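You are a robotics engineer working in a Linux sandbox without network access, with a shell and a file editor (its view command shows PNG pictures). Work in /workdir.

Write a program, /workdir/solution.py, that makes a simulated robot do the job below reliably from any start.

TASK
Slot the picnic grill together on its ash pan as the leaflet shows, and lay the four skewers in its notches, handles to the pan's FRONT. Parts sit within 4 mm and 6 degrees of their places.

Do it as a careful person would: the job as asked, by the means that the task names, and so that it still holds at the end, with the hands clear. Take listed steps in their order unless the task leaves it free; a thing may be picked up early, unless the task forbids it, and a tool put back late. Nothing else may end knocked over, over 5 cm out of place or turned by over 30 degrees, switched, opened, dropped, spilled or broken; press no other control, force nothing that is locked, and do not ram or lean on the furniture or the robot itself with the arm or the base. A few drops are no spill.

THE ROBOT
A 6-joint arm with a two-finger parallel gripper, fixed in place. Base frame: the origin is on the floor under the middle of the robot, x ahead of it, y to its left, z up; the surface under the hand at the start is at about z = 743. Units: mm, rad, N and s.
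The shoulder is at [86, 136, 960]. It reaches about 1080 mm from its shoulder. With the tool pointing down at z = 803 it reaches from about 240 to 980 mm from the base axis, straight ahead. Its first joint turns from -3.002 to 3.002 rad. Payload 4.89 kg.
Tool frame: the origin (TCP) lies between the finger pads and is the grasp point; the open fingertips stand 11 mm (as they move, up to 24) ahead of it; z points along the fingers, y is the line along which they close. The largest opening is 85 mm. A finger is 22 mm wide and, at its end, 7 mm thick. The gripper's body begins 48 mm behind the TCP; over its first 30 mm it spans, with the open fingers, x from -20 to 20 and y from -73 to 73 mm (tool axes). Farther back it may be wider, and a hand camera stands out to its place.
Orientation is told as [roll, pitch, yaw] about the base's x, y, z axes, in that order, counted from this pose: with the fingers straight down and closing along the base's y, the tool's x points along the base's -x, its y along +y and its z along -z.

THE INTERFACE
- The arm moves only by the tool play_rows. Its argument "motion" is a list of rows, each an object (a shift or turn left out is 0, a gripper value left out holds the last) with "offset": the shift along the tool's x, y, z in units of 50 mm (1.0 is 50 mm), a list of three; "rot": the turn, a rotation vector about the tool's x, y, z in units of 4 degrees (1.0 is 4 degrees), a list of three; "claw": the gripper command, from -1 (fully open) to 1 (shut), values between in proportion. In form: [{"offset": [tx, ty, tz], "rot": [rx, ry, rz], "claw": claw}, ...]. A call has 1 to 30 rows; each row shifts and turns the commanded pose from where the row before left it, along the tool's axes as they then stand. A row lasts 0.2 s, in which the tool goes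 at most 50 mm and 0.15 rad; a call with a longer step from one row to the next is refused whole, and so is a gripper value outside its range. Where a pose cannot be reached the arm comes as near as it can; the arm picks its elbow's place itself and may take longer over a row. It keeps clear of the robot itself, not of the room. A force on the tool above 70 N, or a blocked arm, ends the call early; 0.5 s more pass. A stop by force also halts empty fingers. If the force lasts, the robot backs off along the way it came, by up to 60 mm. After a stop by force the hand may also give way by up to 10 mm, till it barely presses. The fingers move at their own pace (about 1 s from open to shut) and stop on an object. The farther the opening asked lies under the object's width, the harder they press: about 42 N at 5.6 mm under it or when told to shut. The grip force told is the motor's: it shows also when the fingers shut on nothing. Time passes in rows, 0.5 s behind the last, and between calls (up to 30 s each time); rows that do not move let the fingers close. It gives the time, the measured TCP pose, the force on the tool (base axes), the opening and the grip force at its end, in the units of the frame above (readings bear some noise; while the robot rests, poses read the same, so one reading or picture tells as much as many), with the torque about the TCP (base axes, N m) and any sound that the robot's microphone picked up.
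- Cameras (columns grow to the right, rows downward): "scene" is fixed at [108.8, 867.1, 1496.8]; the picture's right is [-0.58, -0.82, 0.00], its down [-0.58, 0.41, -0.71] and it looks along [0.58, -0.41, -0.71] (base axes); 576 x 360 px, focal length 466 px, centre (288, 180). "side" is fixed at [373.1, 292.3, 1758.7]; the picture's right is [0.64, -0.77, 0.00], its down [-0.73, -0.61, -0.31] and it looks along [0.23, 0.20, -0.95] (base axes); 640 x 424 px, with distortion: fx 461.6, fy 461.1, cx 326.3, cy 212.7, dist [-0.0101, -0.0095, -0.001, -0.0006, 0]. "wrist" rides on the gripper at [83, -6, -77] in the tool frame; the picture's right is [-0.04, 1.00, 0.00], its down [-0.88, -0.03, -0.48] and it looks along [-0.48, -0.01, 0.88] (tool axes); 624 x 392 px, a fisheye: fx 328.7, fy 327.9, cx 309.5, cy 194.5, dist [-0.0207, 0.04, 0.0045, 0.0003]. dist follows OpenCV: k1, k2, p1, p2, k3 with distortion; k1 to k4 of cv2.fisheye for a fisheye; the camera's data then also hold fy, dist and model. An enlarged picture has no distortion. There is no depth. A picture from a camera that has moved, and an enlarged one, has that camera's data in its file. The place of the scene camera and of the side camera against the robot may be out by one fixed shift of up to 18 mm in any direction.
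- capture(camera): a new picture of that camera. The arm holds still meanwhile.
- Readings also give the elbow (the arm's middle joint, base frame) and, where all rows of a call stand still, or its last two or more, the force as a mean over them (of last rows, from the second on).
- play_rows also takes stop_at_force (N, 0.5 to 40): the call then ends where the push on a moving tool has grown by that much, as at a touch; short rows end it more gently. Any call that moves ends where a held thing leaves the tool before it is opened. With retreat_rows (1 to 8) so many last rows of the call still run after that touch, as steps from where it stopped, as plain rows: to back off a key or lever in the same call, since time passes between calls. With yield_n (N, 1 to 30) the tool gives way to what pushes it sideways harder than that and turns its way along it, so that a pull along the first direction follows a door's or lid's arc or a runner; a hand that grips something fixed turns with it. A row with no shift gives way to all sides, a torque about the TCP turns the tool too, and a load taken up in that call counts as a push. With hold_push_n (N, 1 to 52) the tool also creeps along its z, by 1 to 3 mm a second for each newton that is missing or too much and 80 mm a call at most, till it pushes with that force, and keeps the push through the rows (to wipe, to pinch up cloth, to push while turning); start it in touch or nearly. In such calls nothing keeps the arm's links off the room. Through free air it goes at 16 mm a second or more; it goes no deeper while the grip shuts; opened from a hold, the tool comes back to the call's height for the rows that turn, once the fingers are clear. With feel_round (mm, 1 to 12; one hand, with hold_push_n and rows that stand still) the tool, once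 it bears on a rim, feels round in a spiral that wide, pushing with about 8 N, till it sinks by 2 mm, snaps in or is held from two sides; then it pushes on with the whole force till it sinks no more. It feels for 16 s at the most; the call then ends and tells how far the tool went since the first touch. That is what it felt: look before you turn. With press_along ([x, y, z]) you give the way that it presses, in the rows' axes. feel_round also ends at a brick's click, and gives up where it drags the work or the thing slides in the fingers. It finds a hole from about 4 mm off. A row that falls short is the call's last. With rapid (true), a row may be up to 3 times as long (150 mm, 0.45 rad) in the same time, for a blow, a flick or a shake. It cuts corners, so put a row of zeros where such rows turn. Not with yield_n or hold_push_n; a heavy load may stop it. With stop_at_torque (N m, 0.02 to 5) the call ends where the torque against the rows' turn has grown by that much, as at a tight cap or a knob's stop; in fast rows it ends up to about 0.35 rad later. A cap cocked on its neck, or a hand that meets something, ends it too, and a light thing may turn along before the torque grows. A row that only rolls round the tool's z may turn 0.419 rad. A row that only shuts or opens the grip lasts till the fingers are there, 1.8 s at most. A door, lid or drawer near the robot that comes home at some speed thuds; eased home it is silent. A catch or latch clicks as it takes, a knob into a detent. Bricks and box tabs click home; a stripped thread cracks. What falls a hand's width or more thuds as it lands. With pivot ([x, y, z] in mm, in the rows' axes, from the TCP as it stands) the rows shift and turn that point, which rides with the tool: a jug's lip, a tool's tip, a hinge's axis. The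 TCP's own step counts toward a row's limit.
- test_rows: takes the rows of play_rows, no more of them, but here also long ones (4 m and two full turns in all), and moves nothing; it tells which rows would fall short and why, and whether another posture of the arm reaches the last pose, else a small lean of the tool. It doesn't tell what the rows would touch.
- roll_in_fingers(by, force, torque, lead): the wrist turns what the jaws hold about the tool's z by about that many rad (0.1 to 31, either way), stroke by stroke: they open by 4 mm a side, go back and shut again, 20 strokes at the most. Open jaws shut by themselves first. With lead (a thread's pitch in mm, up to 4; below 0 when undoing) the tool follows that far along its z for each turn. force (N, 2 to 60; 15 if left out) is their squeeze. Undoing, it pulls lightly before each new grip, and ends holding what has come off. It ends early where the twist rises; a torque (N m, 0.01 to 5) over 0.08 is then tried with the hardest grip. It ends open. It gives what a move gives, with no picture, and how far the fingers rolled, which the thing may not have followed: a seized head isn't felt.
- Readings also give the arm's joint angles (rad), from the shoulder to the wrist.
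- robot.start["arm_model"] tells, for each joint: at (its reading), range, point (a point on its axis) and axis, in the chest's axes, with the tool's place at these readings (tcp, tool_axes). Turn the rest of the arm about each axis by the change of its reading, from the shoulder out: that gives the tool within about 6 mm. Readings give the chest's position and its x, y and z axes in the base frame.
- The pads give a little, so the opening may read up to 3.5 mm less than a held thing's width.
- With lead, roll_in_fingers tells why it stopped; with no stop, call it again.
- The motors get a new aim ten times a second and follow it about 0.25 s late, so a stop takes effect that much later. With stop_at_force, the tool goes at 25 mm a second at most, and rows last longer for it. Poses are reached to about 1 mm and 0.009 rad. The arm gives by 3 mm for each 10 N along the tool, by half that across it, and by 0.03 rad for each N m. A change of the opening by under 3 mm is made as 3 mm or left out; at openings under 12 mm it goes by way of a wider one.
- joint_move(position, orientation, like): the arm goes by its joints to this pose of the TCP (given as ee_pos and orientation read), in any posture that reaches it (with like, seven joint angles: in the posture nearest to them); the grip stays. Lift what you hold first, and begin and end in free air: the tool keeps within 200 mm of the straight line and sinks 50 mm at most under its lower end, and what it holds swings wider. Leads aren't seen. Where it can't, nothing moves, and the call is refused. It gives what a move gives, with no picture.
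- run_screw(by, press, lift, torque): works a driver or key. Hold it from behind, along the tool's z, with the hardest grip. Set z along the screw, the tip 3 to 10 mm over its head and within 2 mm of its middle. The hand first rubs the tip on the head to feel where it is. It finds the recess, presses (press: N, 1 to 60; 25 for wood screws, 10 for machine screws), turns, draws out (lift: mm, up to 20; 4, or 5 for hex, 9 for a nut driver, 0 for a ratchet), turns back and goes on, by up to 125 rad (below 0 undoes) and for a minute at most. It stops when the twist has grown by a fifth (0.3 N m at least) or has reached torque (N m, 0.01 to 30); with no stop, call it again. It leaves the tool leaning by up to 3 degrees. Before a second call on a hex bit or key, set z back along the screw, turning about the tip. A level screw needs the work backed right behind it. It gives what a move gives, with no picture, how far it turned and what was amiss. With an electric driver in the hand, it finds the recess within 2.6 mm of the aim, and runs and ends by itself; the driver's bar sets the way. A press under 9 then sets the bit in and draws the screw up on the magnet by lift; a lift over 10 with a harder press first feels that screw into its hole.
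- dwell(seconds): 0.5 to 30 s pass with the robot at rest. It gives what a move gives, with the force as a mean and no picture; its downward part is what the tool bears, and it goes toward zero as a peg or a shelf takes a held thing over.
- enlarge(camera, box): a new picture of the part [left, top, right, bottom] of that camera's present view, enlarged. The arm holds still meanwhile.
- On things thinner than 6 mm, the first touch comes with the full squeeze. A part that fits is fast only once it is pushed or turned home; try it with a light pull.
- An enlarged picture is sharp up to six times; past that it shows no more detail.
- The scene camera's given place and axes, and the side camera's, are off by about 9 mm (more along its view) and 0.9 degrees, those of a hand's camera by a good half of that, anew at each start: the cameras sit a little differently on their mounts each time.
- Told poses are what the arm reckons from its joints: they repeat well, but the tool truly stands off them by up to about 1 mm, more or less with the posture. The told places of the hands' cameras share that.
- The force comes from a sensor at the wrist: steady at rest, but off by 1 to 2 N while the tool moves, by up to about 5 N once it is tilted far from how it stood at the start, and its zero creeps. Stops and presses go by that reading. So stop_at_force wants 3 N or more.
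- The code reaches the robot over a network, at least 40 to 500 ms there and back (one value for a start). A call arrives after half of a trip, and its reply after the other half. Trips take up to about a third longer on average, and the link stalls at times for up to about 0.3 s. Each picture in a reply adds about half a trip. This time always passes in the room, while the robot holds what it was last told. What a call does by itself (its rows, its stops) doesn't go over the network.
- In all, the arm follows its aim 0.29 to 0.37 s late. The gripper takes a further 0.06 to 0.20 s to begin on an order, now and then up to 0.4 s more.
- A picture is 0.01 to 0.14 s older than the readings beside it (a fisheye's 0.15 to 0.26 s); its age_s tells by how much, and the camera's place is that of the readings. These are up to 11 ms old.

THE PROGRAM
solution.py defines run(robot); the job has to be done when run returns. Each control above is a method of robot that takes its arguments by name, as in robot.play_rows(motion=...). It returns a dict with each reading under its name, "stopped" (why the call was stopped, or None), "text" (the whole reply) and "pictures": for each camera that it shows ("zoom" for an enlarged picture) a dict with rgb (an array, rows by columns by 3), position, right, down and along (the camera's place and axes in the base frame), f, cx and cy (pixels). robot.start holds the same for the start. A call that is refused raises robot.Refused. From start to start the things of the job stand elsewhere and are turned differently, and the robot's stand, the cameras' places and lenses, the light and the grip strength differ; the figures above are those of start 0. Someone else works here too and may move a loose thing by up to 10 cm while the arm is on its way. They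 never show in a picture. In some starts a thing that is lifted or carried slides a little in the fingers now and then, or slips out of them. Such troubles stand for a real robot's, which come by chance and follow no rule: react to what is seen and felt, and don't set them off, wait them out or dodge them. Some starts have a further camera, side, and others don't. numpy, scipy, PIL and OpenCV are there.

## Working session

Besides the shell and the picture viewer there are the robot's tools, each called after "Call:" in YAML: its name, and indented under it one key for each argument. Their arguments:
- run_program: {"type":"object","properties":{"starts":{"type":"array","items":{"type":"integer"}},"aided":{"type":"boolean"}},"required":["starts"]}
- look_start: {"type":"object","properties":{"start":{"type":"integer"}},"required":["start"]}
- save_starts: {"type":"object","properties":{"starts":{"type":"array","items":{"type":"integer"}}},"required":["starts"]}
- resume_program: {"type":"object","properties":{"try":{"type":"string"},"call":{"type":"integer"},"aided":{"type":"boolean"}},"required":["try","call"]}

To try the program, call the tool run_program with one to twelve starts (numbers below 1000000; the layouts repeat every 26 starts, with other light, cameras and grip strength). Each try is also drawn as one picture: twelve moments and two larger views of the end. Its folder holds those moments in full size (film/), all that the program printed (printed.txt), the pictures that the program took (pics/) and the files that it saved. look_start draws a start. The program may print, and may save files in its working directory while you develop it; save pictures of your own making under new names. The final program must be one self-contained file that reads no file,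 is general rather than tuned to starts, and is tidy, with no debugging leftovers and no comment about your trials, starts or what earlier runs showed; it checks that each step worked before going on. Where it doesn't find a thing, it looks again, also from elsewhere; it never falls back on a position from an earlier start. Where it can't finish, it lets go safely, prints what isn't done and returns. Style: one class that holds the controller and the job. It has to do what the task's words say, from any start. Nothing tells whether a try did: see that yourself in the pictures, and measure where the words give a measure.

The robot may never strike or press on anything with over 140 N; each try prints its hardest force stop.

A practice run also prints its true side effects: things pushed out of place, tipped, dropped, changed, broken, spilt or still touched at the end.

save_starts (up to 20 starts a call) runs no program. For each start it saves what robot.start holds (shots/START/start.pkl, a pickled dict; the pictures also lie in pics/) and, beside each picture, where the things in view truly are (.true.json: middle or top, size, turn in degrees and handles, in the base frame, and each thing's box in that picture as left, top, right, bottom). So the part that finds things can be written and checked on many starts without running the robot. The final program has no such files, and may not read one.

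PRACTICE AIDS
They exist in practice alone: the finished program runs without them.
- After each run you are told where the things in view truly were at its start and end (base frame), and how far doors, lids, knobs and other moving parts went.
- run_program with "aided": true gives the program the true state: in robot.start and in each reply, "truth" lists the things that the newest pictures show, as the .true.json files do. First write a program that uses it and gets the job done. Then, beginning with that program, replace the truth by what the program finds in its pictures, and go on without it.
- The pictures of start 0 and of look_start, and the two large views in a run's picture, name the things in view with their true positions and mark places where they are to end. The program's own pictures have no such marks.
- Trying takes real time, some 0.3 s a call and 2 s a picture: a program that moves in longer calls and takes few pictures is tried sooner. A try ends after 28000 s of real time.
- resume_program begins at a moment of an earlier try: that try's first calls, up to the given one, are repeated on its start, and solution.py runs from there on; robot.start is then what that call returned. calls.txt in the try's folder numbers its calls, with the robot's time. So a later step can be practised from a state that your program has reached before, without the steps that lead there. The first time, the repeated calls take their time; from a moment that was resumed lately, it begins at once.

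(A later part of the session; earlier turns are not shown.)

View /workdir/pics/a.png

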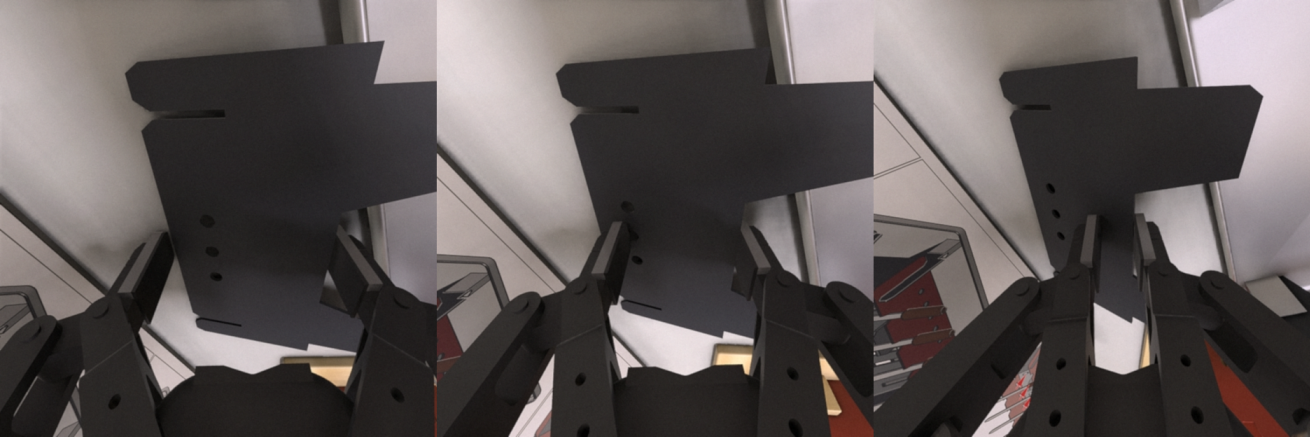

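```bash
cd /workdir && ls && wc -l src/*.py && cat mk.py && cat src/a_head.py src/b_shapes.py
```

```text
base.py
chk.py
clean.py
ds.py
ed.py
fallen.pkl
fin.py
h.py
m1.py
m2.py
m3.py
mk.py
mkexp.py
mkx.py
mont.py
pics
r.py
rect.py
runs
sd.py
shots
sm.py
solution.py
src
src_ctx2
src_ctx3
src_ctx4
src_ctx6a
start0
t1.py
t10.py
t11.py
t12.py
t13.py
t14.py
t15.py
t16.py
t17.py
t18.py
t19.py
t2.py
t20.py
t21.py
t22.py
t23.py
t24.py
t25.py
t3.py
t4.py
t5.py
t6.py
t7.py
t8.py
t9.py
tr.py
v.py
v2.py
x_drop.py
x_late.py
x_rack.py
x_short.py
    62 src/a_head.py
   103 src/aided.py
   184 src/b_shapes.py
   140 src/c_arm.py
   158 src/c_arm0.py
   335 src/d_see.py
   290 src/e_look.py
   416 src/f_job.py
    84 src/z_debug.py
  1772 total
import sys
s=''.join(open(f'src/{n}.py').read() for n in ('a_head','b_shapes','c_arm','d_see','e_look','f_job'))
import re
s=re.sub(r'\n{4,}','\n\n\n',s); s=re.sub(r'\n\n\n(    (def|#))',r'\n\n\1',s)
open('clean.py','w').write(s)
if 'clean' not in sys.argv: s+=open('src/z_debug.py').read()
for a in sys.argv[1:]:
    if a.endswith('.py'): s+=open(a).read()
open('solution.py','w').write(s); compile(s,'solution.py','exec')
"""Slots the picnic grill together on its ash pan and lays the four skewers in its notches."""
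from collections import namedtuple
from itertools import product
from types import SimpleNamespace

import cv2
import numpy as np
from scipy.spatial.transform import Rotation

X, Y, Z = np.eye(3)
FLAT = X + Y
STEPS = np.arange(-5, 6)
HEADROOM = 160.0
BOARD = 8.5
DOWN = np.diag([-1.0, 1.0, -1.0])
HALF_TURN = np.diag([-1.0, -1.0, 1.0, 1.0])
BACK = np.array([[1, 0, 0, 0], [0, 1, 0, 0], [0, 0, 1, -55], [0, 0, 0, 1.0]])
FREE = [0.1, 0.1, 0.1, 10, 10, 10]
ON_TABLE = [0.0002, 0.0002, 0.1, 10, 10, 0.2]
AROUND = (-20, -170, 290), (-190, 0, 300), (0, 120, 310)
RED, BLACK, BROWN, GREY, WOOD = range(5)
Thing = type("Thing", (SimpleNamespace,), {"__eq__": object.__eq__, "__hash__": object.__hash__})

# A way to hold a thing. The grip is the tool's pose in the thing's frame. The hand comes in as if the thing
# were at the entry, and holds it once it is at the pose.
Way = namedtuple("Way", "cost grip width opening entry pose")


def unit(v):
    return v / (np.linalg.norm(v, axis=-1, keepdims=True) + 1e-12)


def turn(vector):
    return Rotation.from_rotvec(vector).as_matrix()


def twist(T):
    return Rotation.from_matrix(T[:3, :3]).as_rotvec()


def frame(R=np.eye(3), p=(0, 0, 0)):
    T = np.eye(4)
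    T[:3, :3], T[:3, 3] = R, p
    return T


def inv(T):
    return frame(T[:3, :3].T, -T[:3, :3].T @ T[:3, 3])


def at(T, points):
    return np.asarray(points, float) @ T[:3, :3].T + T[:3, 3]


def shifted(T, by):
    return frame(T[:3, :3], T[:3, 3] + by)


def angle(A, B):
    return float(np.arccos(np.clip((np.trace(A[:3, :3].T @ B[:3, :3]) - 1) / 2, -1, 1)))



def corners(box):
    return np.array(list(product(*box)), float)


def gaps(points, boxes):
    """How far each point is from the nearest of the boxes; below zero inside one."""
    (low, high), points = np.array(boxes, np.float32).T[..., None].copy(), points.T[:, None].astype(np.float32, order="C")
    beyond = np.maximum(low - points, points - high)
    return (np.sqrt((np.maximum(beyond, 0) ** 2).sum(0)) + np.minimum(beyond.max(0), 0)).min(0)


def mirrored(half):
    return half + [(-u, v) for u, v in half[::-1]]


def oblong(u0, u1, v0, v1):
    return [(u0, v0), (u1, v0), (u1, v1), (u0, v1)]


def hole(u, v):
    return oblong(u - 4, u + 4, v - 4, v + 4)[::-1]


def sheet(loops, up, level, thickness, colour, radius=0.0, brighter=0, step=5.0):
    """Samples of the edges of a sheet that lies along x and up; its stuff is to the left of each loop.

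    A row holds: point, tangent, outward direction, half the thickness as a vector, the edge's
    radius, its colour, and whether the picture has to get brighter outward.
    """
    through, rows = Y + Z - up, []
    for loop in loops:
        points = [u * X + v * up + level * through for u, v in loop]
        for a, b in zip(points, points[1:] + points[:1]):
            along, n = unit(b - a), max(1, int(np.linalg.norm(b - a) / step))
            outward = (along @ up) * X - (along @ X) * up
            rows += [[*(a + (i + 0.5) / n * (b - a)), *along, *outward, *through * thickness / 2, radius, colour, brighter]
                     for i in range(n)]
    return rows


def about(point, vector):
    return frame(turn(vector), point - turn(vector) @ point)


def moves(jogs, point=np.zeros(3)):
    """The moves that turn about the point by the first three numbers of each jog, and shift by the last three."""
    T = np.tile(np.eye(4), (len(jogs), 1, 1))
    T[:, :3, :3] = turn(jogs[:, :3])
    T[:, :3, 3] = jogs[:, 3:] + point - T[:, :3, :3] @ point
    return T


def shape(name, edges, faces, boxes, twin=None, lookalikes=()):
    """A kind of thing: its edges, spots of known colour, the boxes that it fills, the axis of the half turn
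    that leaves it the same, and the moves that leave it looking nearly the same."""
    edges, boxes = np.array(edges), np.array(boxes, float)
    bounds = np.stack([boxes[:, :, 0].min(0), boxes[:, :, 1].max(0)], 1)
    cloud = np.vstack([corners([np.linspace(a, b, int((b - a) / 5) + 2) for a, b in box]) for box in boxes])
    return Thing(name=name, edges=edges, faces=np.array(faces, float), boxes=boxes, cloud=cloud, corners=corners(bounds),
                 middle=bounds.mean(1), lookalikes=lookalikes,
                 twins=[np.eye(4)] + ([] if twin is None else [frame(turn(twin * np.pi))]))


# The kit as the leaflet draws it, in mm. Its true size is measured as one common scale.
PAN = shape("ash pan",
            sheet([oblong(-87.7, 87.7, -132.7, 132.7), oblong(-89.3, 89.3, -134.3, 134.3)[::-1]], Y, 12, 0, GREY, brighter=1, step=9)
            + sheet([oblong(-84.3, 84.3, -129.3, 129.3)[::-1]], Y, 4, 0, GREY, brighter=1, step=20)
            + [row for y in (-105, 105) for row in
               sheet([oblong(52, 78.4, 4, 36), oblong(-78.4, -52, 4, 36)], Z, y, 9, GREY, brighter=1)],
            [(x, y, 4, GREY) for x in (-70, 0, 70) for y in (-120, -60, 0, 60, 120)],
            [[(-90, 90), (-135, 135), (0, 4)]]
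            + [[x, (-135, 135), (0, 12)] for x in ((-90, -87), (87, 90))]
            + [[(-90, 90), y, (0, 12)] for y in ((-135, -132), (132, 135))]
            + [[x, (y - 4.5, y + 4.5), (0, 36)] for x in ((-78.4, -52), (52, 78.4)) for y in (-105, 105)], Z)
END = shape("end plate",
            sheet([mirrored([(31, 41), (46, 0), (72, 0), (75, 4), (75, 41), (85, 41), (85, 114), (82, 120), (73.5, 120),
                             (70, 114), (70, 85), (66, 85), (66, 114), (62.5, 120)])]
                  + [hole(x, 98.5) for x in (-20, 0, 20)], Z, 0, 2, BLACK, brighter=1)
            + sheet([oblong(-50, 50, -14, -1.2)], Y, 55, 0, GREY),
            [(x, 0, z, BLACK) for x in (-77, -55, -33, 33, 55, 77) for z in (62, 80, 108)]
            + [(x, 0, 33, BLACK) for x in (-65, -45, 45, 65)],
            [[(-85, 85), (-1, 1), (40, 120)], [(-75, -38), (-1, 1), (0, 40)], [(38, 75), (-1, 1), (0, 40)],
             [(-50, 50), (-14, -1), (53, 55)]],
            None, [HALF_TURN] + [about(120 * Z, tip * X) for tip in (-0.1, 0.1)])
SIDE = shape("side plate",
             sheet([mirrored([(99.5, 0), (103.5, 6), (103.5, 35), (106.5, 35), (106.5, 6), (110.5, 0), (119, 0), (122, 6),
                              (122, 64), (119, 70), (79.5, 70), (76.5, 61), (67.5, 61), (64.5, 70), (31.5, 70), (28.5, 61),
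                              (19.5, 61), (16.5, 70)])] + [hole(x, 20) for x in range(-72, 73, 24)], Z, 0, 2, RED),
             [(x, 0, z, RED) for x in (-115, -88, -60, -36, -12, 12, 36, 60, 88, 115) for z in (30, 52)],
             [[(-122, 122), (-1, 1), (0, 70)]], Z, [about(70 * Z, tip * X) for tip in (-0.2, -0.1, 0.1, 0.2)])
GRATE = shape("grate",
              sheet([oblong(-102, 102, -65, 65)] + [oblong(x - 3, x + 3, -48, 48)[::-1]
                                                    for x in (-90, -72, -54, -36, 36, 54, 72, 90)], Y, 1, 2, GREY, step=8)
              + sheet([oblong(-20, 20, 2, 30)], Z, 0, 4, BLACK, step=8),
              [(x, y, 2, GREY) for x in (-97, -63, -25, 25, 63, 97) for y in (-56, 0, 56)],
              [[(-102, 102), (-65, 65), (0, 2)], [(-20, 20), (-2, 2), (2, 30)]],
              Z, [frame(p=shift) for shift in (-5 * Y, 5 * Y, -18 * X, 18 * X)] + [about(k * 96 * X, -k * 0.28 * Y) for k in (-1, 1)])
SKEWER = shape("skewer",
               [row for row in sheet([oblong(-122, -70, -0.1, 0.1)], Y, 0, 0, BROWN, radius=7, step=2.5) if row[3]]
               + [row for row in sheet([oblong(-126, -66, -4, 4)], Y, 0, 9, BROWN, step=1.3) if row[4]]
               + [row for row in sheet([[(-66, -4), (114, -4), (126, -1), (126, 1), (114, 4), (-66, 4)]], Y, 0, 2, GREY)
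                  if row[0] > -66],
               [(x, 0, 0, BROWN) for x in range(-123, -67, 3)] + [(x, 0, 0, GREY) for x in range(-62, 124, 8)],
               [[(-126, -66), (-7, 7), (-7, 7)], [(-66, 126), (-4, 4), (-1, 1)]],
               X, [about(-96 * X, vector) for vector in (-0.07 * Y, 0.07 * Y, *np.outer((-1, 1, 2), X) * np.pi / 4)]
               + [frame(p=shift) for shift in (-5 * X, 5 * X)])
BLOCKS = [[(x - 12, x + 12), (y - 12.5, y + 12.5), (8, 33)] for x in (-60, 60) for y in (-97.5, -32.5, 32.5, 97.5)]
RACK = shape("plate rack",
             sheet([oblong(-150, 150, -140, 140)], Y, 4, 8, WOOD, step=8)
             + sheet([oblong(*x, *y) for x, y, _ in BLOCKS], Y, 18, 20, WOOD, step=12),
             [(x, y, 8, WOOD) for x in (-140, -90, 0, 90, 140) for y in (-130, -65, 0, 65, 130)],
             [[(-150, 150), (-140, 140), (4, 8)]] + BLOCKS, Z, [frame(p=shift) for shift in (-65 * Y, 65 * Y)])

# The leaflet's steps: where the parts of each kind sit on the pan, whose x runs from its FRONT to its back.
SEATS = {END: [frame(p=(0, 105, 4)), HALF_TURN @ frame(p=(0, 105, 4))],
         SIDE: [frame(turn(Z * np.pi / 2), (x, 0, 54)) for x in (68, -68)],
         GRATE: [frame(turn(Z * np.pi / 2), (0, 0, 59))],
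         SKEWER: [frame(p=(-22, y, 116)) for y in (72, 24, -24, -72)]}
RISE = {END: 50, SIDE: 88, GRATE: 85, SKEWER: 35}
COUNT = {PAN: 1, **{kind: len(seats) for kind, seats in SEATS.items()}}
CONVINCING = {PAN: 0.42, RACK: 0.25, END: 0.42, SIDE: 0.42, GRATE: 0.55, SKEWER: 0.52}


def camera_frame(picture):
    axes = np.stack([picture["right"], picture["down"], picture["along"]], 1)
    return frame(Rotation.from_matrix(axes).as_matrix(), picture["position"])


def pixels(picture, points):
    """Where points, given in the camera's axes, lie in its picture."""
    flat = points[:, :2] / np.maximum(points[:, 2:], 1.0)
    if picture.get("model") == "fisheye":
        r = np.linalg.norm(flat, axis=1, keepdims=True) + 1e-12
        flat = flat / r * np.arctan(r) * np.polyval([*picture["dist"][::-1], 1], np.arctan(r) ** 2)
    return flat * [picture["f"], picture.get("fy", picture["f"])] + [picture["cx"], picture["cy"]]


def hue(colours):
    return np.median((colours + 1.0) / (colours[:, 1:2] + 1.0), 0)


def fingertips(opening):
    """How far the fingertips stand ahead of the TCP."""
    return 24 - 13 * (max(opening, 0) / 85) ** 2.3


def paired(boxes):
    return boxes + [[x, (-y[1], -y[0]), z] for x, y, z in boxes]


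def gripper_boxes(opening):
    """The boxes that the gripper fills, in the tool frame."""
    y, tip = opening / 2, fingertips(opening)
    finger = [[(-11, 11), (y, y + 7), (tip - 38, tip)], [(-8, 8), (y + 7, y + 13), (tip - 38, tip - 6)],
              [(-15, 15), (y + 3, y + 36), (tip - 54, tip - 38)], [(-18, 18), (y / 2 + 4, y / 2 + 53), (-48, tip - 54)]]
    return paired(finger) + [[(-20, 20), (-66 - y / 6, 66 + y / 6), (-78, -48)], [(-40, 40), (-60, 60), (-100, -72)],
                             [(-42, 42), (-42, 42), (-290, -100)], [(40, 115), (-36, 36), (-115, -62)]]




def outline(opening):
    return np.vstack([corners(box) for box in gripper_boxes(opening)])


def lean(pose):
    """How far a plate in this pose has tipped about its bottom edge."""
    return np.arctan2(pose[2, 1], pose[2, 2])


def handy(tool):
    """Whether the hand points steeply enough down, and the wrist stays away from the back of the table."""
    return tool[2, 2] < -0.5 and tool[0, 2] > -0.55


def release(way):
    """How far the fingers open to let go of a grip."""
    return min(way.opening, way.width + 20)


def cramp(room):
    """The cost of working with this little room."""
    return max(0.0, 4 - room) ** 2 / 6
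```

```bash
cd /workdir && cat src/c_arm.py src/d_see.py
```

```text
class Grill:
    """The controller of the arm and the job itself."""

    def __init__(self, robot):
        self.robot = robot
        self.read(robot.start)
        self.aim = self.home = self.tool
        self.opening = 85
        self.lenses = robot.start["pictures"]
        self.mount = inv(self.tool) @ camera_frame(self.lenses["wrist"])
        self.camera_error = {camera: np.eye(4) for camera in self.lenses}
        self.tint, self.watchers = {}, []
        self.chance = np.random.default_rng(0)
        self.scale, self.table, self.right_end = 1.0, 743.0, -np.inf
        self.things, self.last_seen, self.fallen, self.tried, self.bare = [], {}, set(), [], []
        self.unladen, self.drawn = np.zeros((2, 3)), 0.0
        self.pan = self.rack = self.held = self.grip = None
        model = robot.start["arm_model"]
        points, axes = np.array(model["point"]), np.array(model["axis"])
        self.shoulder = points[0] + robot.start["chest position"]
        self.hand_length = np.linalg.norm(model["tcp"] - points[6]) + abs((points[6] - points[5]) @ axes[6])
        self.wrist_length = abs((points[6] - points[5]) @ axes[5])
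        self.arm_offset = (points[6] - points[0]) @ axes[1]
        self.arm_length = sum(np.linalg.norm(np.cross(points[b] - points[a], axes[1])) for a, b in ((1, 3), (3, 4)))
        self.roll_range = model["range"][6][1]

    # ------------------------------------------------------------------ the arm

    def read(self, reply):
        self.tool = frame(Rotation.from_euler("xyz", reply["orientation"]).as_matrix() @ DOWN, reply["ee_pos"])
        self.width, self.elbow = reply["width"], np.array(reply["elbow"])
        self.wrench = np.array([reply.get("mean force", reply["wrist_force"]), reply["moment"]])
        return reply

    def wrist(self, p, z):
        """For a TCP and a finger direction: the reach left over, and the tool's x at zero roll."""
        w = p - self.hand_length * z - self.shoulder
        swing = np.arctan2(w[1], w[0]) - np.arcsin(min(1.0, self.arm_offset / np.hypot(w[0], w[1])))
        across = np.array([-np.sin(swing), np.cos(swing), 0.0])
        out = unit(np.array([-z[2] * across[1], z[2] * across[0], z[0] * across[1] - z[1] * across[0]]))
        stretch = np.linalg.norm(w - self.wrist_length * out - self.arm_offset * across)
        return min(self.arm_length - stretch, np.hypot(w[0], w[1]) - 260, w[1] - self.right_end), -out

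    def posture(self, T):
        """The reach left over at this tool pose, and the angle of the last joint."""
        spare, x = self.wrist(T[:3, 3], T[:3, 2])
        return spare, np.arctan2(-x @ T[:3, 1], x @ T[:3, 0])

    def spare(self, *poses):
        """The least reach left over at these tool poses; below zero where one can't be reached."""
        return min(left if abs(roll) < self.roll_range - 0.08 else -99 for left, roll in map(self.posture, poses))

    def bulk(self):
        """The outermost points of the hand and of what it holds, in the tool frame."""
        load = [at(inv(self.grip), self.scale * self.held.kind.corners)] if self.held else []
        return np.vstack([outline(self.opening)] + load)

    def play(self, poses, **options):
        """Sends the tool through these poses. Tells whether it got through unstopped."""
        for first in range(0, len(poses), 30):
            part, start = poses[first:first + 30], self.aim
            steps = [inv(before) @ pose for before, pose in zip([start] + part, part)]
            rows = [{"offset": (step[:3, 3] / 50).tolist(), "rot": (np.degrees(twist(step)) / 4).tolist(),
                     "claw": 1 - 2 * self.opening / 85} for step in steps]
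            reply = self.read(self.robot.play_rows(motion=rows, **options))
            self.aim = part[-1]
            if self.held:
                self.held.pose = self.tool @ inv(self.grip)
                if self.width < 0.8 or "left the tool" in reply["text"]:
                    self.held = None
            if "row's line" in reply["text"]:
                way = unit((part[-1] - start)[:3, 3])
                self.aim = shifted(part[-1], way * (way @ (self.tool - part[-1])[:3, 3]))
                return False
            if reply["stopped"] or "short" in reply["text"]:
                self.aim = self.tool
                return False
        return True

    def line(self, goal, step=25.0, **options):
        """Moves straight to a nearby pose."""
        start = self.aim
        way, swing = (goal - start)[:3, 3], twist(inv(start) @ goal)
        n = int(max(np.linalg.norm(way) / step, np.linalg.norm(swing) / 0.1)) + 1
        poses = [frame(start[:3, :3] @ turn(swing * i / n), start[:3, 3] + way * i / n) for i in range(1, n + 1)]
        return self.play(poses + poses[-1:], **options)

    def feel(self, goal, force=8):
        """Moves slowly to a pose, stopping at a touch."""
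        return self.line(goal, step=5, stop_at_force=force)

    def between(self, start, goal, share, point):
        """A pose in reach, at or near the point, turned part way from the start to the goal as the last joint allows."""
        z = unit((1 - share) * start[:3, 2] + share * goal[:3, 2])
        for _ in range(4):
            spare, x = self.wrist(point, z)
            outward = (point - self.hand_length * z - self.shoulder) * FLAT
            if spare >= 2 or np.linalg.norm(outward) < 400:
                break
            point = point - unit(outward) * (2.1 - spare)
        x = turn(z * ((1 - share) * self.posture(start)[1] + share * self.posture(goal)[1])) @ x
        return frame(np.stack([x, np.cross(z, x), z], 1), point)

    def travel(self, goal, extra=0):
        """Moves up, across above all the things, and down to the goal; only an empty hand crosses without feeling its way.

        A load that sags in the fingers and touches something on the way across is carried higher.
        """
        start = self.aim = self.tool
        a, b, bulk = start[:3, 3], goal[:3, 3], self.bulk()
        lowest = min((bulk @ self.between(start, goal, t, a + t * (b - a))[2, :3]).min() for t in np.linspace(0, 1, 9))
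        up, over = (np.r_[p[:2], max(p[2], self.table + HEADROOM + extra - lowest)] for p in (a, b))
        swing = abs(self.posture(goal)[1] - self.posture(start)[1]) + 2.5 * np.linalg.norm((goal - start)[:3, 2])
        for p, q, u, v in ((a, up, 0, 0), (up, over, 0, 1), (over, b, 1, 1)):
            n = int(max(np.linalg.norm(q - p) / 5, (v - u) * swing / 0.04, v - u))
            path = [self.between(start, goal, u + t * (v - u), p + t * (q - p)) for t in np.linspace(0, 1, n + 1)[1:]]
            if u == v or self.held:
                if not self.play(path + path[-1:] * 2 * v, stop_at_force=10 if u == v else 6):
                    return u != v and bool(self.held) and extra < 200 and self.travel(goal, extra + 80)
                continue
            poses = [self.aim]
            for pose, following in zip(path, path[1:]):
                if np.linalg.norm((following - poses[-1])[:3, 3]) > 45 or angle(following, poses[-1]) > 0.14:
                    poses.append(pose)
            if not self.play(poses[1:] + path[-1:] * 4):
                return False
        return True

    def fingers(self, opening):
        if opening != self.opening:
            self.opening = opening
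            self.play([self.aim])

    def strain(self, seconds=0.5):
        """The force and the moment on the resting hand, less those that it bore before it gripped."""
        if self.read(self.robot.dwell(seconds=seconds))["stopped"]:
            self.aim = self.tool
        return self.wrench - self.unladen


    # ------------------------------------------------------------------ pictures

    def develop(self, picture, camera="wrist"):
        """Makes a view of a picture: its colours, its edges, and what the gripper hides of it."""
        view = SimpleNamespace(lens=picture, camera=camera, told=camera_frame(picture), distances={})
        view.K = np.array([[picture["f"], 0, picture["cx"]], [0, picture["f"], picture["cy"]], [0, 0, 1]])
        rgb = cv2.GaussianBlur(picture["rgb"].astype(np.float32), (0, 0), 0.9)
        light = rgb.mean(2)
        white = np.percentile(light, 80)
        if camera not in self.tint:
            self.tint[camera] = hue(rgb[light > np.median(light)])
        r, g, b = np.moveaxis(rgb / self.tint[camera], 2, 0)
        view.colours = np.stack([(r > 1.38 * g + 2) & (r - g > 0.55 * (r - b)),
                                 (light < 0.45 * white) & (r < 1.35 * g + 4),
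                                 (light < 0.7 * white) & (r > 1.14 * g) & (r < 1.9 * g),
                                 (r < 1.15 * g + 2) & (b > 0.8 * g - 4),
                                 (light > 0.35 * white) & (r > 1.4 * b) & (g > 1.2 * b)]).astype(np.uint8)
        dx, dy = (cv2.Sobel(rgb, cv2.CV_32F, 1 - k, k, scale=1 / 8) for k in (0, 1))
        view.slopes = np.dstack([(dx * dx).sum(2), (dx * dy).sum(2), (dy * dy).sum(2), light])
        view.grain = max(float(np.sqrt(np.percentile(view.slopes[..., 0] + view.slopes[..., 2], 35))), 1.0)
        view.hidden = np.ones(light.shape, np.uint8)
        view.hidden[3:-3, 3:-3] = 0
        self.paint(view, view.hidden, self.tool, np.array(gripper_boxes(self.width)) + [-1.5, 1.5])
        view.taken = np.zeros_like(view.hidden)
        return view

    def paint(self, view, mask, pose, boxes):
        for box in boxes:
            points = at(inv(self.eye(view)) @ pose, corners(box))
            if points[:, 2].min() > 25:
                cv2.fillConvexPoly(mask, cv2.convexHull(pixels(view.lens, points).astype(np.int32)), 1)

    def remainder(self, view):
        """The view with marks on what the known plates may hide (1) and on the edges of the known things (2)."""
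        taken = np.zeros_like(view.hidden)
        for plate in self.known(END) + self.known(SIDE):
            self.paint(view, taken, plate.pose, self.scale * plate.kind.boxes)
        for match in self.matches(self.things, [view], 2):
            ends = [at(inv(self.eye(view)), self.points(match.thing, match.local + k * match.thing.kind.edges[match.found, 3:6]))
                    for k in (-5, 5)]
            cv2.polylines(taken, np.stack([pixels(view.lens, end) for end in ends], 1).astype(np.int32), False, 2, 5)
        return SimpleNamespace(**{**vars(view), "taken": taken, "distances": {}})

    def eye(self, view):
        return view.told @ self.camera_error[view.camera]

    def distances(self, view, colour):
        """For each pixel, how far it is to an edge of this colour (in each of 8 directions) and to the colour itself."""
        if colour not in view.distances:
            xx, xy, yy = np.moveaxis(view.slopes[..., :3], 2, 0)
            a, b, c = (cv2.GaussianBlur(m, (0, 0), 2.2) for m in (xx, xy, yy))
            across, strength = 0.5 * np.arctan2(2 * b, a - c), np.sqrt(xx + yy)
            edge = (strength > 3 * view.grain) & (strength ** 2 > 1.25 * (a + c)) & (np.hypot(a - c, 2 * b) > 0.7 * (a + c))
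            v, u = np.indices(edge.shape, np.float32)
            for side in (-1, 1):
                edge &= strength >= cv2.remap(strength, u + side * np.cos(across), v + side * np.sin(across), cv2.INTER_LINEAR)
            border = cv2.MORPH_GRADIENT if colour in (RED, BLACK) else cv2.MORPH_DILATE
            edge &= (cv2.morphologyEx(view.colours[colour], border, np.ones((5, 5))) > 0) & (view.taken < 2)
            masks = [edge & (abs(np.sin(across + np.pi / 2 - k * np.pi / 8)) < 0.3) for k in range(8)]
            maps = [cv2.distanceTransform((mask == 0).astype(np.uint8), cv2.DIST_L2, 3) for mask in masks + [view.colours[colour]]]
            maps = np.minimum(np.rint(maps), 254).astype(np.uint8)
            maps[(view.hidden > 0) | (view.taken > 0) & (maps > 3)] = 255
            v, u = np.nonzero(edge & (view.hidden == 0))
            view.distances[colour] = maps, np.stack([u, v, across[v, u]], 1)
        return view.distances[colour]

    # ------------------------------------------------------------------ fitting shapes to pictures

    def points(self, thing, local=None):
        return at(thing.pose, self.scale * np.asarray(thing.kind.corners if local is None else local, float))

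    def covered(self, points, eye, things):
        """Which points lie behind one of these things, as seen from the eye."""
        covered = np.zeros(len(points), bool)
        for thing in things:
            back = inv(thing.pose)
            start = at(back, points)
            ray = unit(at(back, eye) - start) + 1e-9
            reach = (self.scale * thing.kind.boxes[:, None] - start[..., None]) / ray[..., None]
            enter, leave = reach.min(3).max(2), reach.max(3).min(2)
            covered |= ((enter < leave) & (enter > 0.15)).any(0)
        return covered

    def match(self, thing, view, reach):
        """Pairs the thing's visible edges with edges of the picture that lie within reach (mm) of them."""
        edges, eye, R = thing.kind.edges, self.eye(view), thing.pose[:3, :3]
        middle = self.points(thing, edges[:, :3])
        along, outward, half = (edges[:, i:i + 3] @ R.T for i in (3, 6, 9))
        rays = unit(middle - eye[:3, 3])
        normal = np.cross(rays, along)
        seen = (np.linalg.norm(normal, axis=1) > 0.3) & (abs((rays * half).sum(1)) >= 0.07 * np.linalg.norm(half, axis=1))
        normal = unit(normal) * np.where((normal * outward).sum(1) > 0, 1, -1)[:, None]
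        rim = middle + self.scale * (half * np.sign((half * normal).sum(1))[:, None] + normal * edges[:, 12:13])
        uv, ahead, beside = (pixels(view.lens, at(inv(eye), p)) for p in (rim, rim + along, rim + normal))
        u, v = np.clip(np.rint(uv), 0, np.array(view.hidden.shape[::-1]) - 1).astype(int).T
        seen &= (view.hidden[v, u] == 0) & (at(inv(eye), rim)[:, 2] > 20)
        seen[seen] = ~self.covered(middle[seen], eye[:3, 3], {thing, *self.things})
        edges, rim, uv, t = edges[seen], rim[seen], uv[seen], unit(ahead - uv)[seen]
        if len(rim) < 3:
            return None
        n = t[:, ::-1] * [1, -1]
        n *= np.where((n * (beside[seen] - uv)).sum(1) > 0, 1, -1)[:, None]
        zoom = view.lens["f"] / np.median(at(inv(eye), rim)[:, 2])
        span = max(2.5, reach * zoom)
        steps = np.arange(-int(span) - 4, int(span) + 5)
        grid = (uv[:, None] + steps[:, None] * n[:, None]).astype(np.float32)
        slopes = sum(cv2.remap(view.slopes, grid + (k * t[:, None]).astype(np.float32), None, cv2.INTER_LINEAR)
                     for k in (-1.5, 0, 1.5)) / 3
        across, lengthwise = ((slopes[..., :3] * np.stack([d[:, 0] ** 2, 2 * d[:, 0] * d[:, 1], d[:, 1] ** 2], 1)[:, None]).sum(2)
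                              for d in (n, t))
        strength = np.sqrt(np.maximum(across, 0))
        u, v = np.moveaxis(np.clip(np.rint(grid), 0, np.array(view.hidden.shape[::-1]) - 1).astype(int), 2, 0)
        own = view.colours[edges[:, 13:14].astype(int), v, u]
        before, after = np.roll(strength, 1, 1), np.roll(strength, -1, 1)
        rise = np.roll(slopes[..., 3], -1, 1) - np.roll(slopes[..., 3], 1, 1)
        good = ((strength >= before) & (strength > after) & (across > 4 * lengthwise)
                & (strength > np.where(edges[:, 13:14] == GREY, 2.2, 4) * view.grain)
                & (np.roll(own, 1, 1) + np.roll(own, 2, 1) + np.roll(own, 3, 1) > 0) & (rise * edges[:, 14:15] >= 0)
                & (abs(steps) <= span) & (view.hidden[v, u] == 0))
        merit = good * np.sqrt(strength) * (1.5 - np.roll(own, -3, 1) / 2) * np.exp(-(steps / span) ** 2)
        i, j = np.nonzero(good.any(1))[0], merit.argmax(1)[good.any(1)]
        offset = steps[j] + 0.5 * (before - after)[i, j] / (before + after - 2 * strength)[i, j]
        lines = np.c_[n[i], -(n[i] * uv[i]).sum(1) - offset]
        return SimpleNamespace(thing=thing, view=view, local=at(inv(thing.pose), rim[i]) / self.scale,
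                               planes=unit(lines @ view.K), seen=np.nonzero(seen)[0], found=np.nonzero(seen)[0][i],
                               close=abs(offset) < max(1.2, 0.9 * zoom))

    def matches(self, things, views, reach):
        return [match for thing in things for view in views if (match := self.match(thing, view, reach))]

    def solve(self, things, matches, slack, camera=None, moved=0.0, scatter=0.3):
        """Moves things onto their matched edges. The slack is how far each turn and shift is expected to go.

        With a camera's name, that camera's place is corrected as well; with the hand's, also the kit's scale.
        """
        size = 6 * len(things)
        loose = {None: [1e-6] * 7, "wrist": [0.012] * 3 + [8] * 3 + [0.1]}.get(camera, [0.02] * 3 + [20] * 3 + [1e-6])
        stiffness = 1 / np.array(list(slack) * len(things) + loose) ** 2
        for _ in range(5 if sum(len(m.local) for m in matches) >= 8 else 0):
            rows, misses = [], []
            for m in matches:
                eye, local = self.eye(m.view), self.scale * m.local
                seen = at(inv(eye) @ m.thing.pose, local)
                normal = m.planes @ eye[:3, :3].T @ m.thing.pose[:3, :3]
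                row, first = np.zeros((len(seen), size + 7)), 6 * things.index(m.thing)
                row[:, first:first + 6] = np.c_[np.cross(local - self.scale * m.thing.kind.middle, normal), normal]
                row[:, size:] = np.c_[np.cross(m.planes, seen), -m.planes, (normal * m.local).sum(1)]
                weight = 0.6 / (0.2 + np.linalg.norm(seen, axis=1) / m.view.lens["f"])
                rows.append(row * weight[:, None])
                misses.append((m.planes * seen).sum(1) * weight)
            J, miss = np.vstack(rows), np.concatenate(misses)
            trust = 1 / (1 + (miss / max(scatter, 1.5 * np.median(abs(miss)))) ** 2)
            step = -np.linalg.solve(J.T * trust @ J + np.diag(stiffness), J.T * trust @ miss + stiffness * moved)
            moved = moved + step
            for thing, part in zip(things, step[:size].reshape(-1, 6)):
                middle = self.scale * thing.kind.middle
                thing.pose = thing.pose @ frame(turn(part[:3]), middle + part[3:] - turn(part[:3]) @ middle)
            if camera:
                self.camera_error[camera] = self.camera_error[camera] @ frame(turn(step[size:-4]), step[-4:-1])
                self.scale += step[-1]
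        return moved

    def fit(self, thing, views, reaches=(6, 3, 2, 1.5), slack=None):
        """Fits a thing to the views and gives its support: the share of its visible edges that they show."""
        if slack is None:
            slack = {PAN: ON_TABLE, RACK: ON_TABLE, SKEWER: [0.002] + FREE[1:]}.get(thing.kind, FREE)
        moved = 0.0
        for reach in (*reaches, None):
            matches = self.matches([thing], views, reach or 1.2)
            if reach:
                moved = self.solve([thing], matches, slack, moved=moved, scatter=reach / 4)
        shown, visible = np.zeros((2, len(thing.kind.edges)))
        for m in matches:
            shown[m.found[m.close]] += 1
            visible[m.seen] += 1
        parts = [thing.kind.edges[:, 13] == colour for colour in range(5)]
        thing.support = min(shown[part].sum() / max(visible[part].sum() + 15, 0.7 * part.sum()) for part in parts if part.mean() > 0.3)
        thing.evidence = shown.sum() - 0.4 * visible.sum()
        return thing.support

    def best_fit(self, thing, poses, views, reaches=(4, 3, 2, 1.5), slack=None):
        """Fits a thing from each of these poses. The first result is kept unless another is clearly better."""
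        results = []
        for thing.pose in poses:
            self.fit(thing, views, reaches, slack)
            results.append((thing.evidence - 0.06 * abs(thing.evidence) * bool(results), dict(vars(thing))))
        vars(thing).update(max(results, key=lambda result: result[0])[1])
        return thing.support

    def settle(self, thing, views):
        """Fits a thing, trying also the poses that look nearly like its own."""
        self.best_fit(thing, [thing.pose] + [thing.pose @ move for move in thing.kind.lookalikes], views)
        if thing.kind is SKEWER and thing.pose[2, 2] < 0:
            thing.pose = thing.pose @ SKEWER.twins[1]
        return thing.support

    # ------------------------------------------------------------------ finding things

    def guesses(self, kind, view, count):
        """Poses in which a thing may rest with one of its edges on an edge of the view."""
        edges, eye, draw = kind.edges[kind.edges[:, 13] == kind.edges[0, 13]], self.eye(view), self.chance
        spots = self.distances(view, int(edges[0, 13]))[1]
        if len(spots) == 0:
            return np.zeros((0, 4, 4))
        u, v, across = draw.choice(spots, count).T
        edge = draw.choice(edges, count)
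        astray = draw.random(count) < (0.85 if kind in self.fallen else 0.5)
        tilt = np.zeros((count, 3))
        if kind in (END, SIDE):
            tilt[:, 0] = astray * np.clip(draw.uniform(-2.6, 2.6, count), -np.pi / 2, np.pi / 2)
        elif kind is SKEWER:
            tilt[:, 1] = astray * draw.normal(0, 0.25, count)
        R = turn(tilt)
        if kind in self.fallen:
            R = turn(draw.normal(size=(count, 3)) * FLAT * draw.choice([0, 0.1, 0.25, 0.5, 1], (count, 1))) @ R
        rays = np.c_[u, v, np.ones(count)] @ np.linalg.inv(view.K).T @ eye[:3, :3].T
        plane = np.cross(rays, np.c_[-np.sin(across), np.cos(across), np.zeros(count)] @ eye[:3, :3].T)
        t = np.einsum("nij,nj->ni", R, edge[:, 3:6])
        a, b = (plane * t)[:, :2].sum(1), plane[:, 1] * t[:, 0] - plane[:, 0] * t[:, 1]
        cosine = -plane[:, 2] * t[:, 2] / (np.hypot(a, b) + 1e-9)
        R = turn(np.outer(np.arctan2(b, a) + draw.choice([-1, 1], count) * np.arccos(np.clip(cosine, -1, 1)), Z)) @ R
        point = self.scale * np.einsum("nij,nj->ni", R, edge[:, :3])
        lowest = self.scale * (R[:, 2] @ np.vstack([corners(box) for box in kind.boxes]).T).min(1)
        rest = np.where(draw.random(count) < 0.25, draw.uniform(0, 120, count), draw.uniform(-2, 18, count))
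        height = self.table + (0 if kind is PAN else rest) - lowest + point[:, 2]
        poses = np.tile(np.eye(4), (count, 1, 1))
        poses[:, :3, :3] = R
        poses[:, :3, 3] = eye[:3, 3] + rays * ((height - eye[2, 3]) / rays[:, 2])[:, None] - point
        return poses[(abs(cosine) < 1) & (rays[:, 2] < -0.2)]

    def likeness(self, kind, poses, views, blur):
        """How well the views show a thing in each of these poses, forgiving about blur pixels."""
        if len(poses) > 1000:
            return np.concatenate([self.likeness(kind, poses[i:i + 1000], views, blur) for i in range(0, len(poses), 1000)])
        edges = kind.edges[::max(1, len(kind.edges) // 70)]
        local = np.c_[self.scale * np.vstack([edges[:, :3], kind.faces[:, :3]]), np.ones(len(edges) + len(kind.faces))]
        colours = np.r_[edges[:, 13], kind.faces[:, 3]].astype(int)
        worth = np.r_[1 / (1 + (np.arange(255) / blur) ** 2), 0.35].astype(np.float32)
        total = np.zeros(len(poses))
        for view in views:
            M = (view.K @ inv(self.eye(view))[:3] @ poses).astype(np.float32)
            p, t = M @ local.T.astype(np.float32), M[:, :, :3] @ edges[:, 3:6].T.astype(np.float32)
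            u, v = (p[:, k] / np.maximum(p[:, 2], 1) for k in (0, 1))
            layer = np.full(u.shape, 8)
            heading = np.arctan2(t[:, 1] - v[:, :len(edges)] * t[:, 2], t[:, 0] - u[:, :len(edges)] * t[:, 2])
            layer[:, :len(edges)] = (heading * (8 / np.pi) + 8.5).astype(int) % 8
            u, v = (np.clip(w + 0.5, 0, side - 1).astype(int) for w, side in zip((u, v), view.hidden.shape[::-1]))
            for colour in set(colours):
                k = colours == colour
                total += worth[self.distances(view, colour)[0][layer[:, k], v[:, k], u[:, k]]].sum(1)
        return total / len(local) / len(views)

    def gap(self, points, thing):
        return gaps(at(inv(thing.pose), points), self.scale * thing.kind.boxes)

    def apart(self, thing):
        """Whether the thing is another than the known ones of its kind."""
        faces, near = self.points(thing, thing.kind.faces[:, :3]), 2 if thing.kind is SKEWER else 8
        return all((self.gap(faces, other) < near).mean() < 0.5 for other in self.known(thing.kind) if other is not thing)

    def candidates(self, kind, views):
        """The poses that suit the views best, by a random search from coarse to fine."""
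        poses = np.concatenate([self.guesses(kind, view, 30000 // len(views)) for view in views * (1 + 4 * (kind in self.fallen))])
        middle = self.scale * kind.middle
        wobble = 0.008 if kind in self.fallen else 0.002
        plate = [0.015, wobble, 0.008, 1.2, 0.8, 0.8]
        spread = {PAN: [0, 0, 0.008, 1, 1, 0], END: plate, SIDE: plate, GRATE: [wobble, wobble, 0.008, 1, 1, 1],
                  SKEWER: [0, 0.006, 0.008, 1.2, 0.8, 0.8]}[kind]
        for blur, keep, tries in ((5, 300, 20), (4, 150, 30), (3, 80, 40), (2.5, 50, 50), (2, 40, 50), (2, 12, 0)):
            centres = poses[:, :3, :3] @ middle + poses[:, :3, 3]
            likely = self.on_bench(centres) & (centres[:, 2] > self.table - 3) & ((poses[:, 2, 2] > 0) | (kind is not GRATE))
            for thing in self.known(kind):
                likely &= self.gap(centres, thing) > 5
            if not likely.any():
                return []
            order = np.nonzero(likely)[0][np.argsort(-self.likeness(kind, poses[likely], views, blur))]
            cells = np.rint(np.c_[centres[order] / (12 if tries else 20), 3 * poses[order, 2, 2]])
            poses = poses[order[np.sort(np.unique(cells, axis=0, return_index=True)[1])[:keep]]]
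            if tries:
                size = (len(poses) * tries, 6)
                jog = blur * self.chance.normal(size=size) * (self.chance.random(size) < 0.5) * spread
                poses = np.concatenate([poses, np.repeat(poses, tries, 0) @ moves(jog, middle)])
        return poses

    def best_move(self, pairs, base, spread):
        """The move in the base's frame, about as large as the spread, after which things suit their views best."""
        best = np.eye(4)[None]
        for blur, share, count in ((12, 1.0, 12000), (8, 0.3, 150), (5, 0.1, 150), (3, 0.03, 100)):
            jogs = share * self.chance.normal(size=(count * len(best), 6)) * spread
            best = np.concatenate([best, np.repeat(best, count, 0) @ moves(jogs)])
            merit = sum(self.likeness(thing.kind, base @ best @ inv(base) @ thing.pose, [view], blur) for thing, view in pairs)
            best = best[np.argsort(-merit)[:20]]
        return best[0]

    def follow(self, group, views):
        """Slides things together over the table, if the views show them clearly better elsewhere. Tells whether they do."""
        poses, before = [thing.pose for thing in group], self.agreement(group, views, 0.3)
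        move = poses[0] @ self.best_move([*product(group, views)], poses[0], [0, 0, 0.12, 55, 55, 0]) @ inv(poses[0])
        for thing in group:
            thing.pose = move @ thing.pose
        if self.agreement(group, views, 0.3) > 1.2 * max(before, 0) + 15:
            return True
        for thing, pose in zip(group, poses):
            thing.pose = pose
        return False

    def agreement(self, things, views, share):
        """By how many the edges that the views show of these things exceed a share of those in sight."""
        return sum(len(match.found) - share * len(match.seen) for match in self.matches(things, views, 2.5))

    def known(self, kind):
        return [thing for thing in self.things if thing.kind is kind]

    def on_bench(self, points):
        """Which points lie ahead of the robot and, once the pan is known, in one row with it."""
        rows = [abs(points[:, 0] - pan.pose[0, 3]) < 220 + 0.25 * abs(points[:, 1] - pan.pose[1, 3]) for pan in self.known(PAN)]
        return np.all([points[:, 0] > 300, np.hypot(points[:, 0], points[:, 1]) < 1160, *rows], axis=0)

    def find(self, kind, views, count=1, least=0.4):
        """Searches the views for up to count things of a kind that aren't known yet, and adds them to those known."""
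        found, blanks = [], 0
        while len(found) < count and blanks < 2 + 2 * (kind in self.fallen):
            things = [Thing(kind=kind, pose=pose, tries=0) for pose in self.candidates(kind, [*map(self.remainder, views)])]
            things = [thing for thing in things if self.fit(thing, views, (5, 3, 2)) > least / 2 and self.apart(thing)]
            things = [thing for thing in sorted(things, key=lambda thing: -thing.evidence)[:4]
                      if self.settle(thing, views) > least and self.apart(thing)]
            if things:
                found.append(max(things, key=lambda thing: thing.evidence))
                self.things.append(found[-1])
            else:
                blanks += 1
        return found
```

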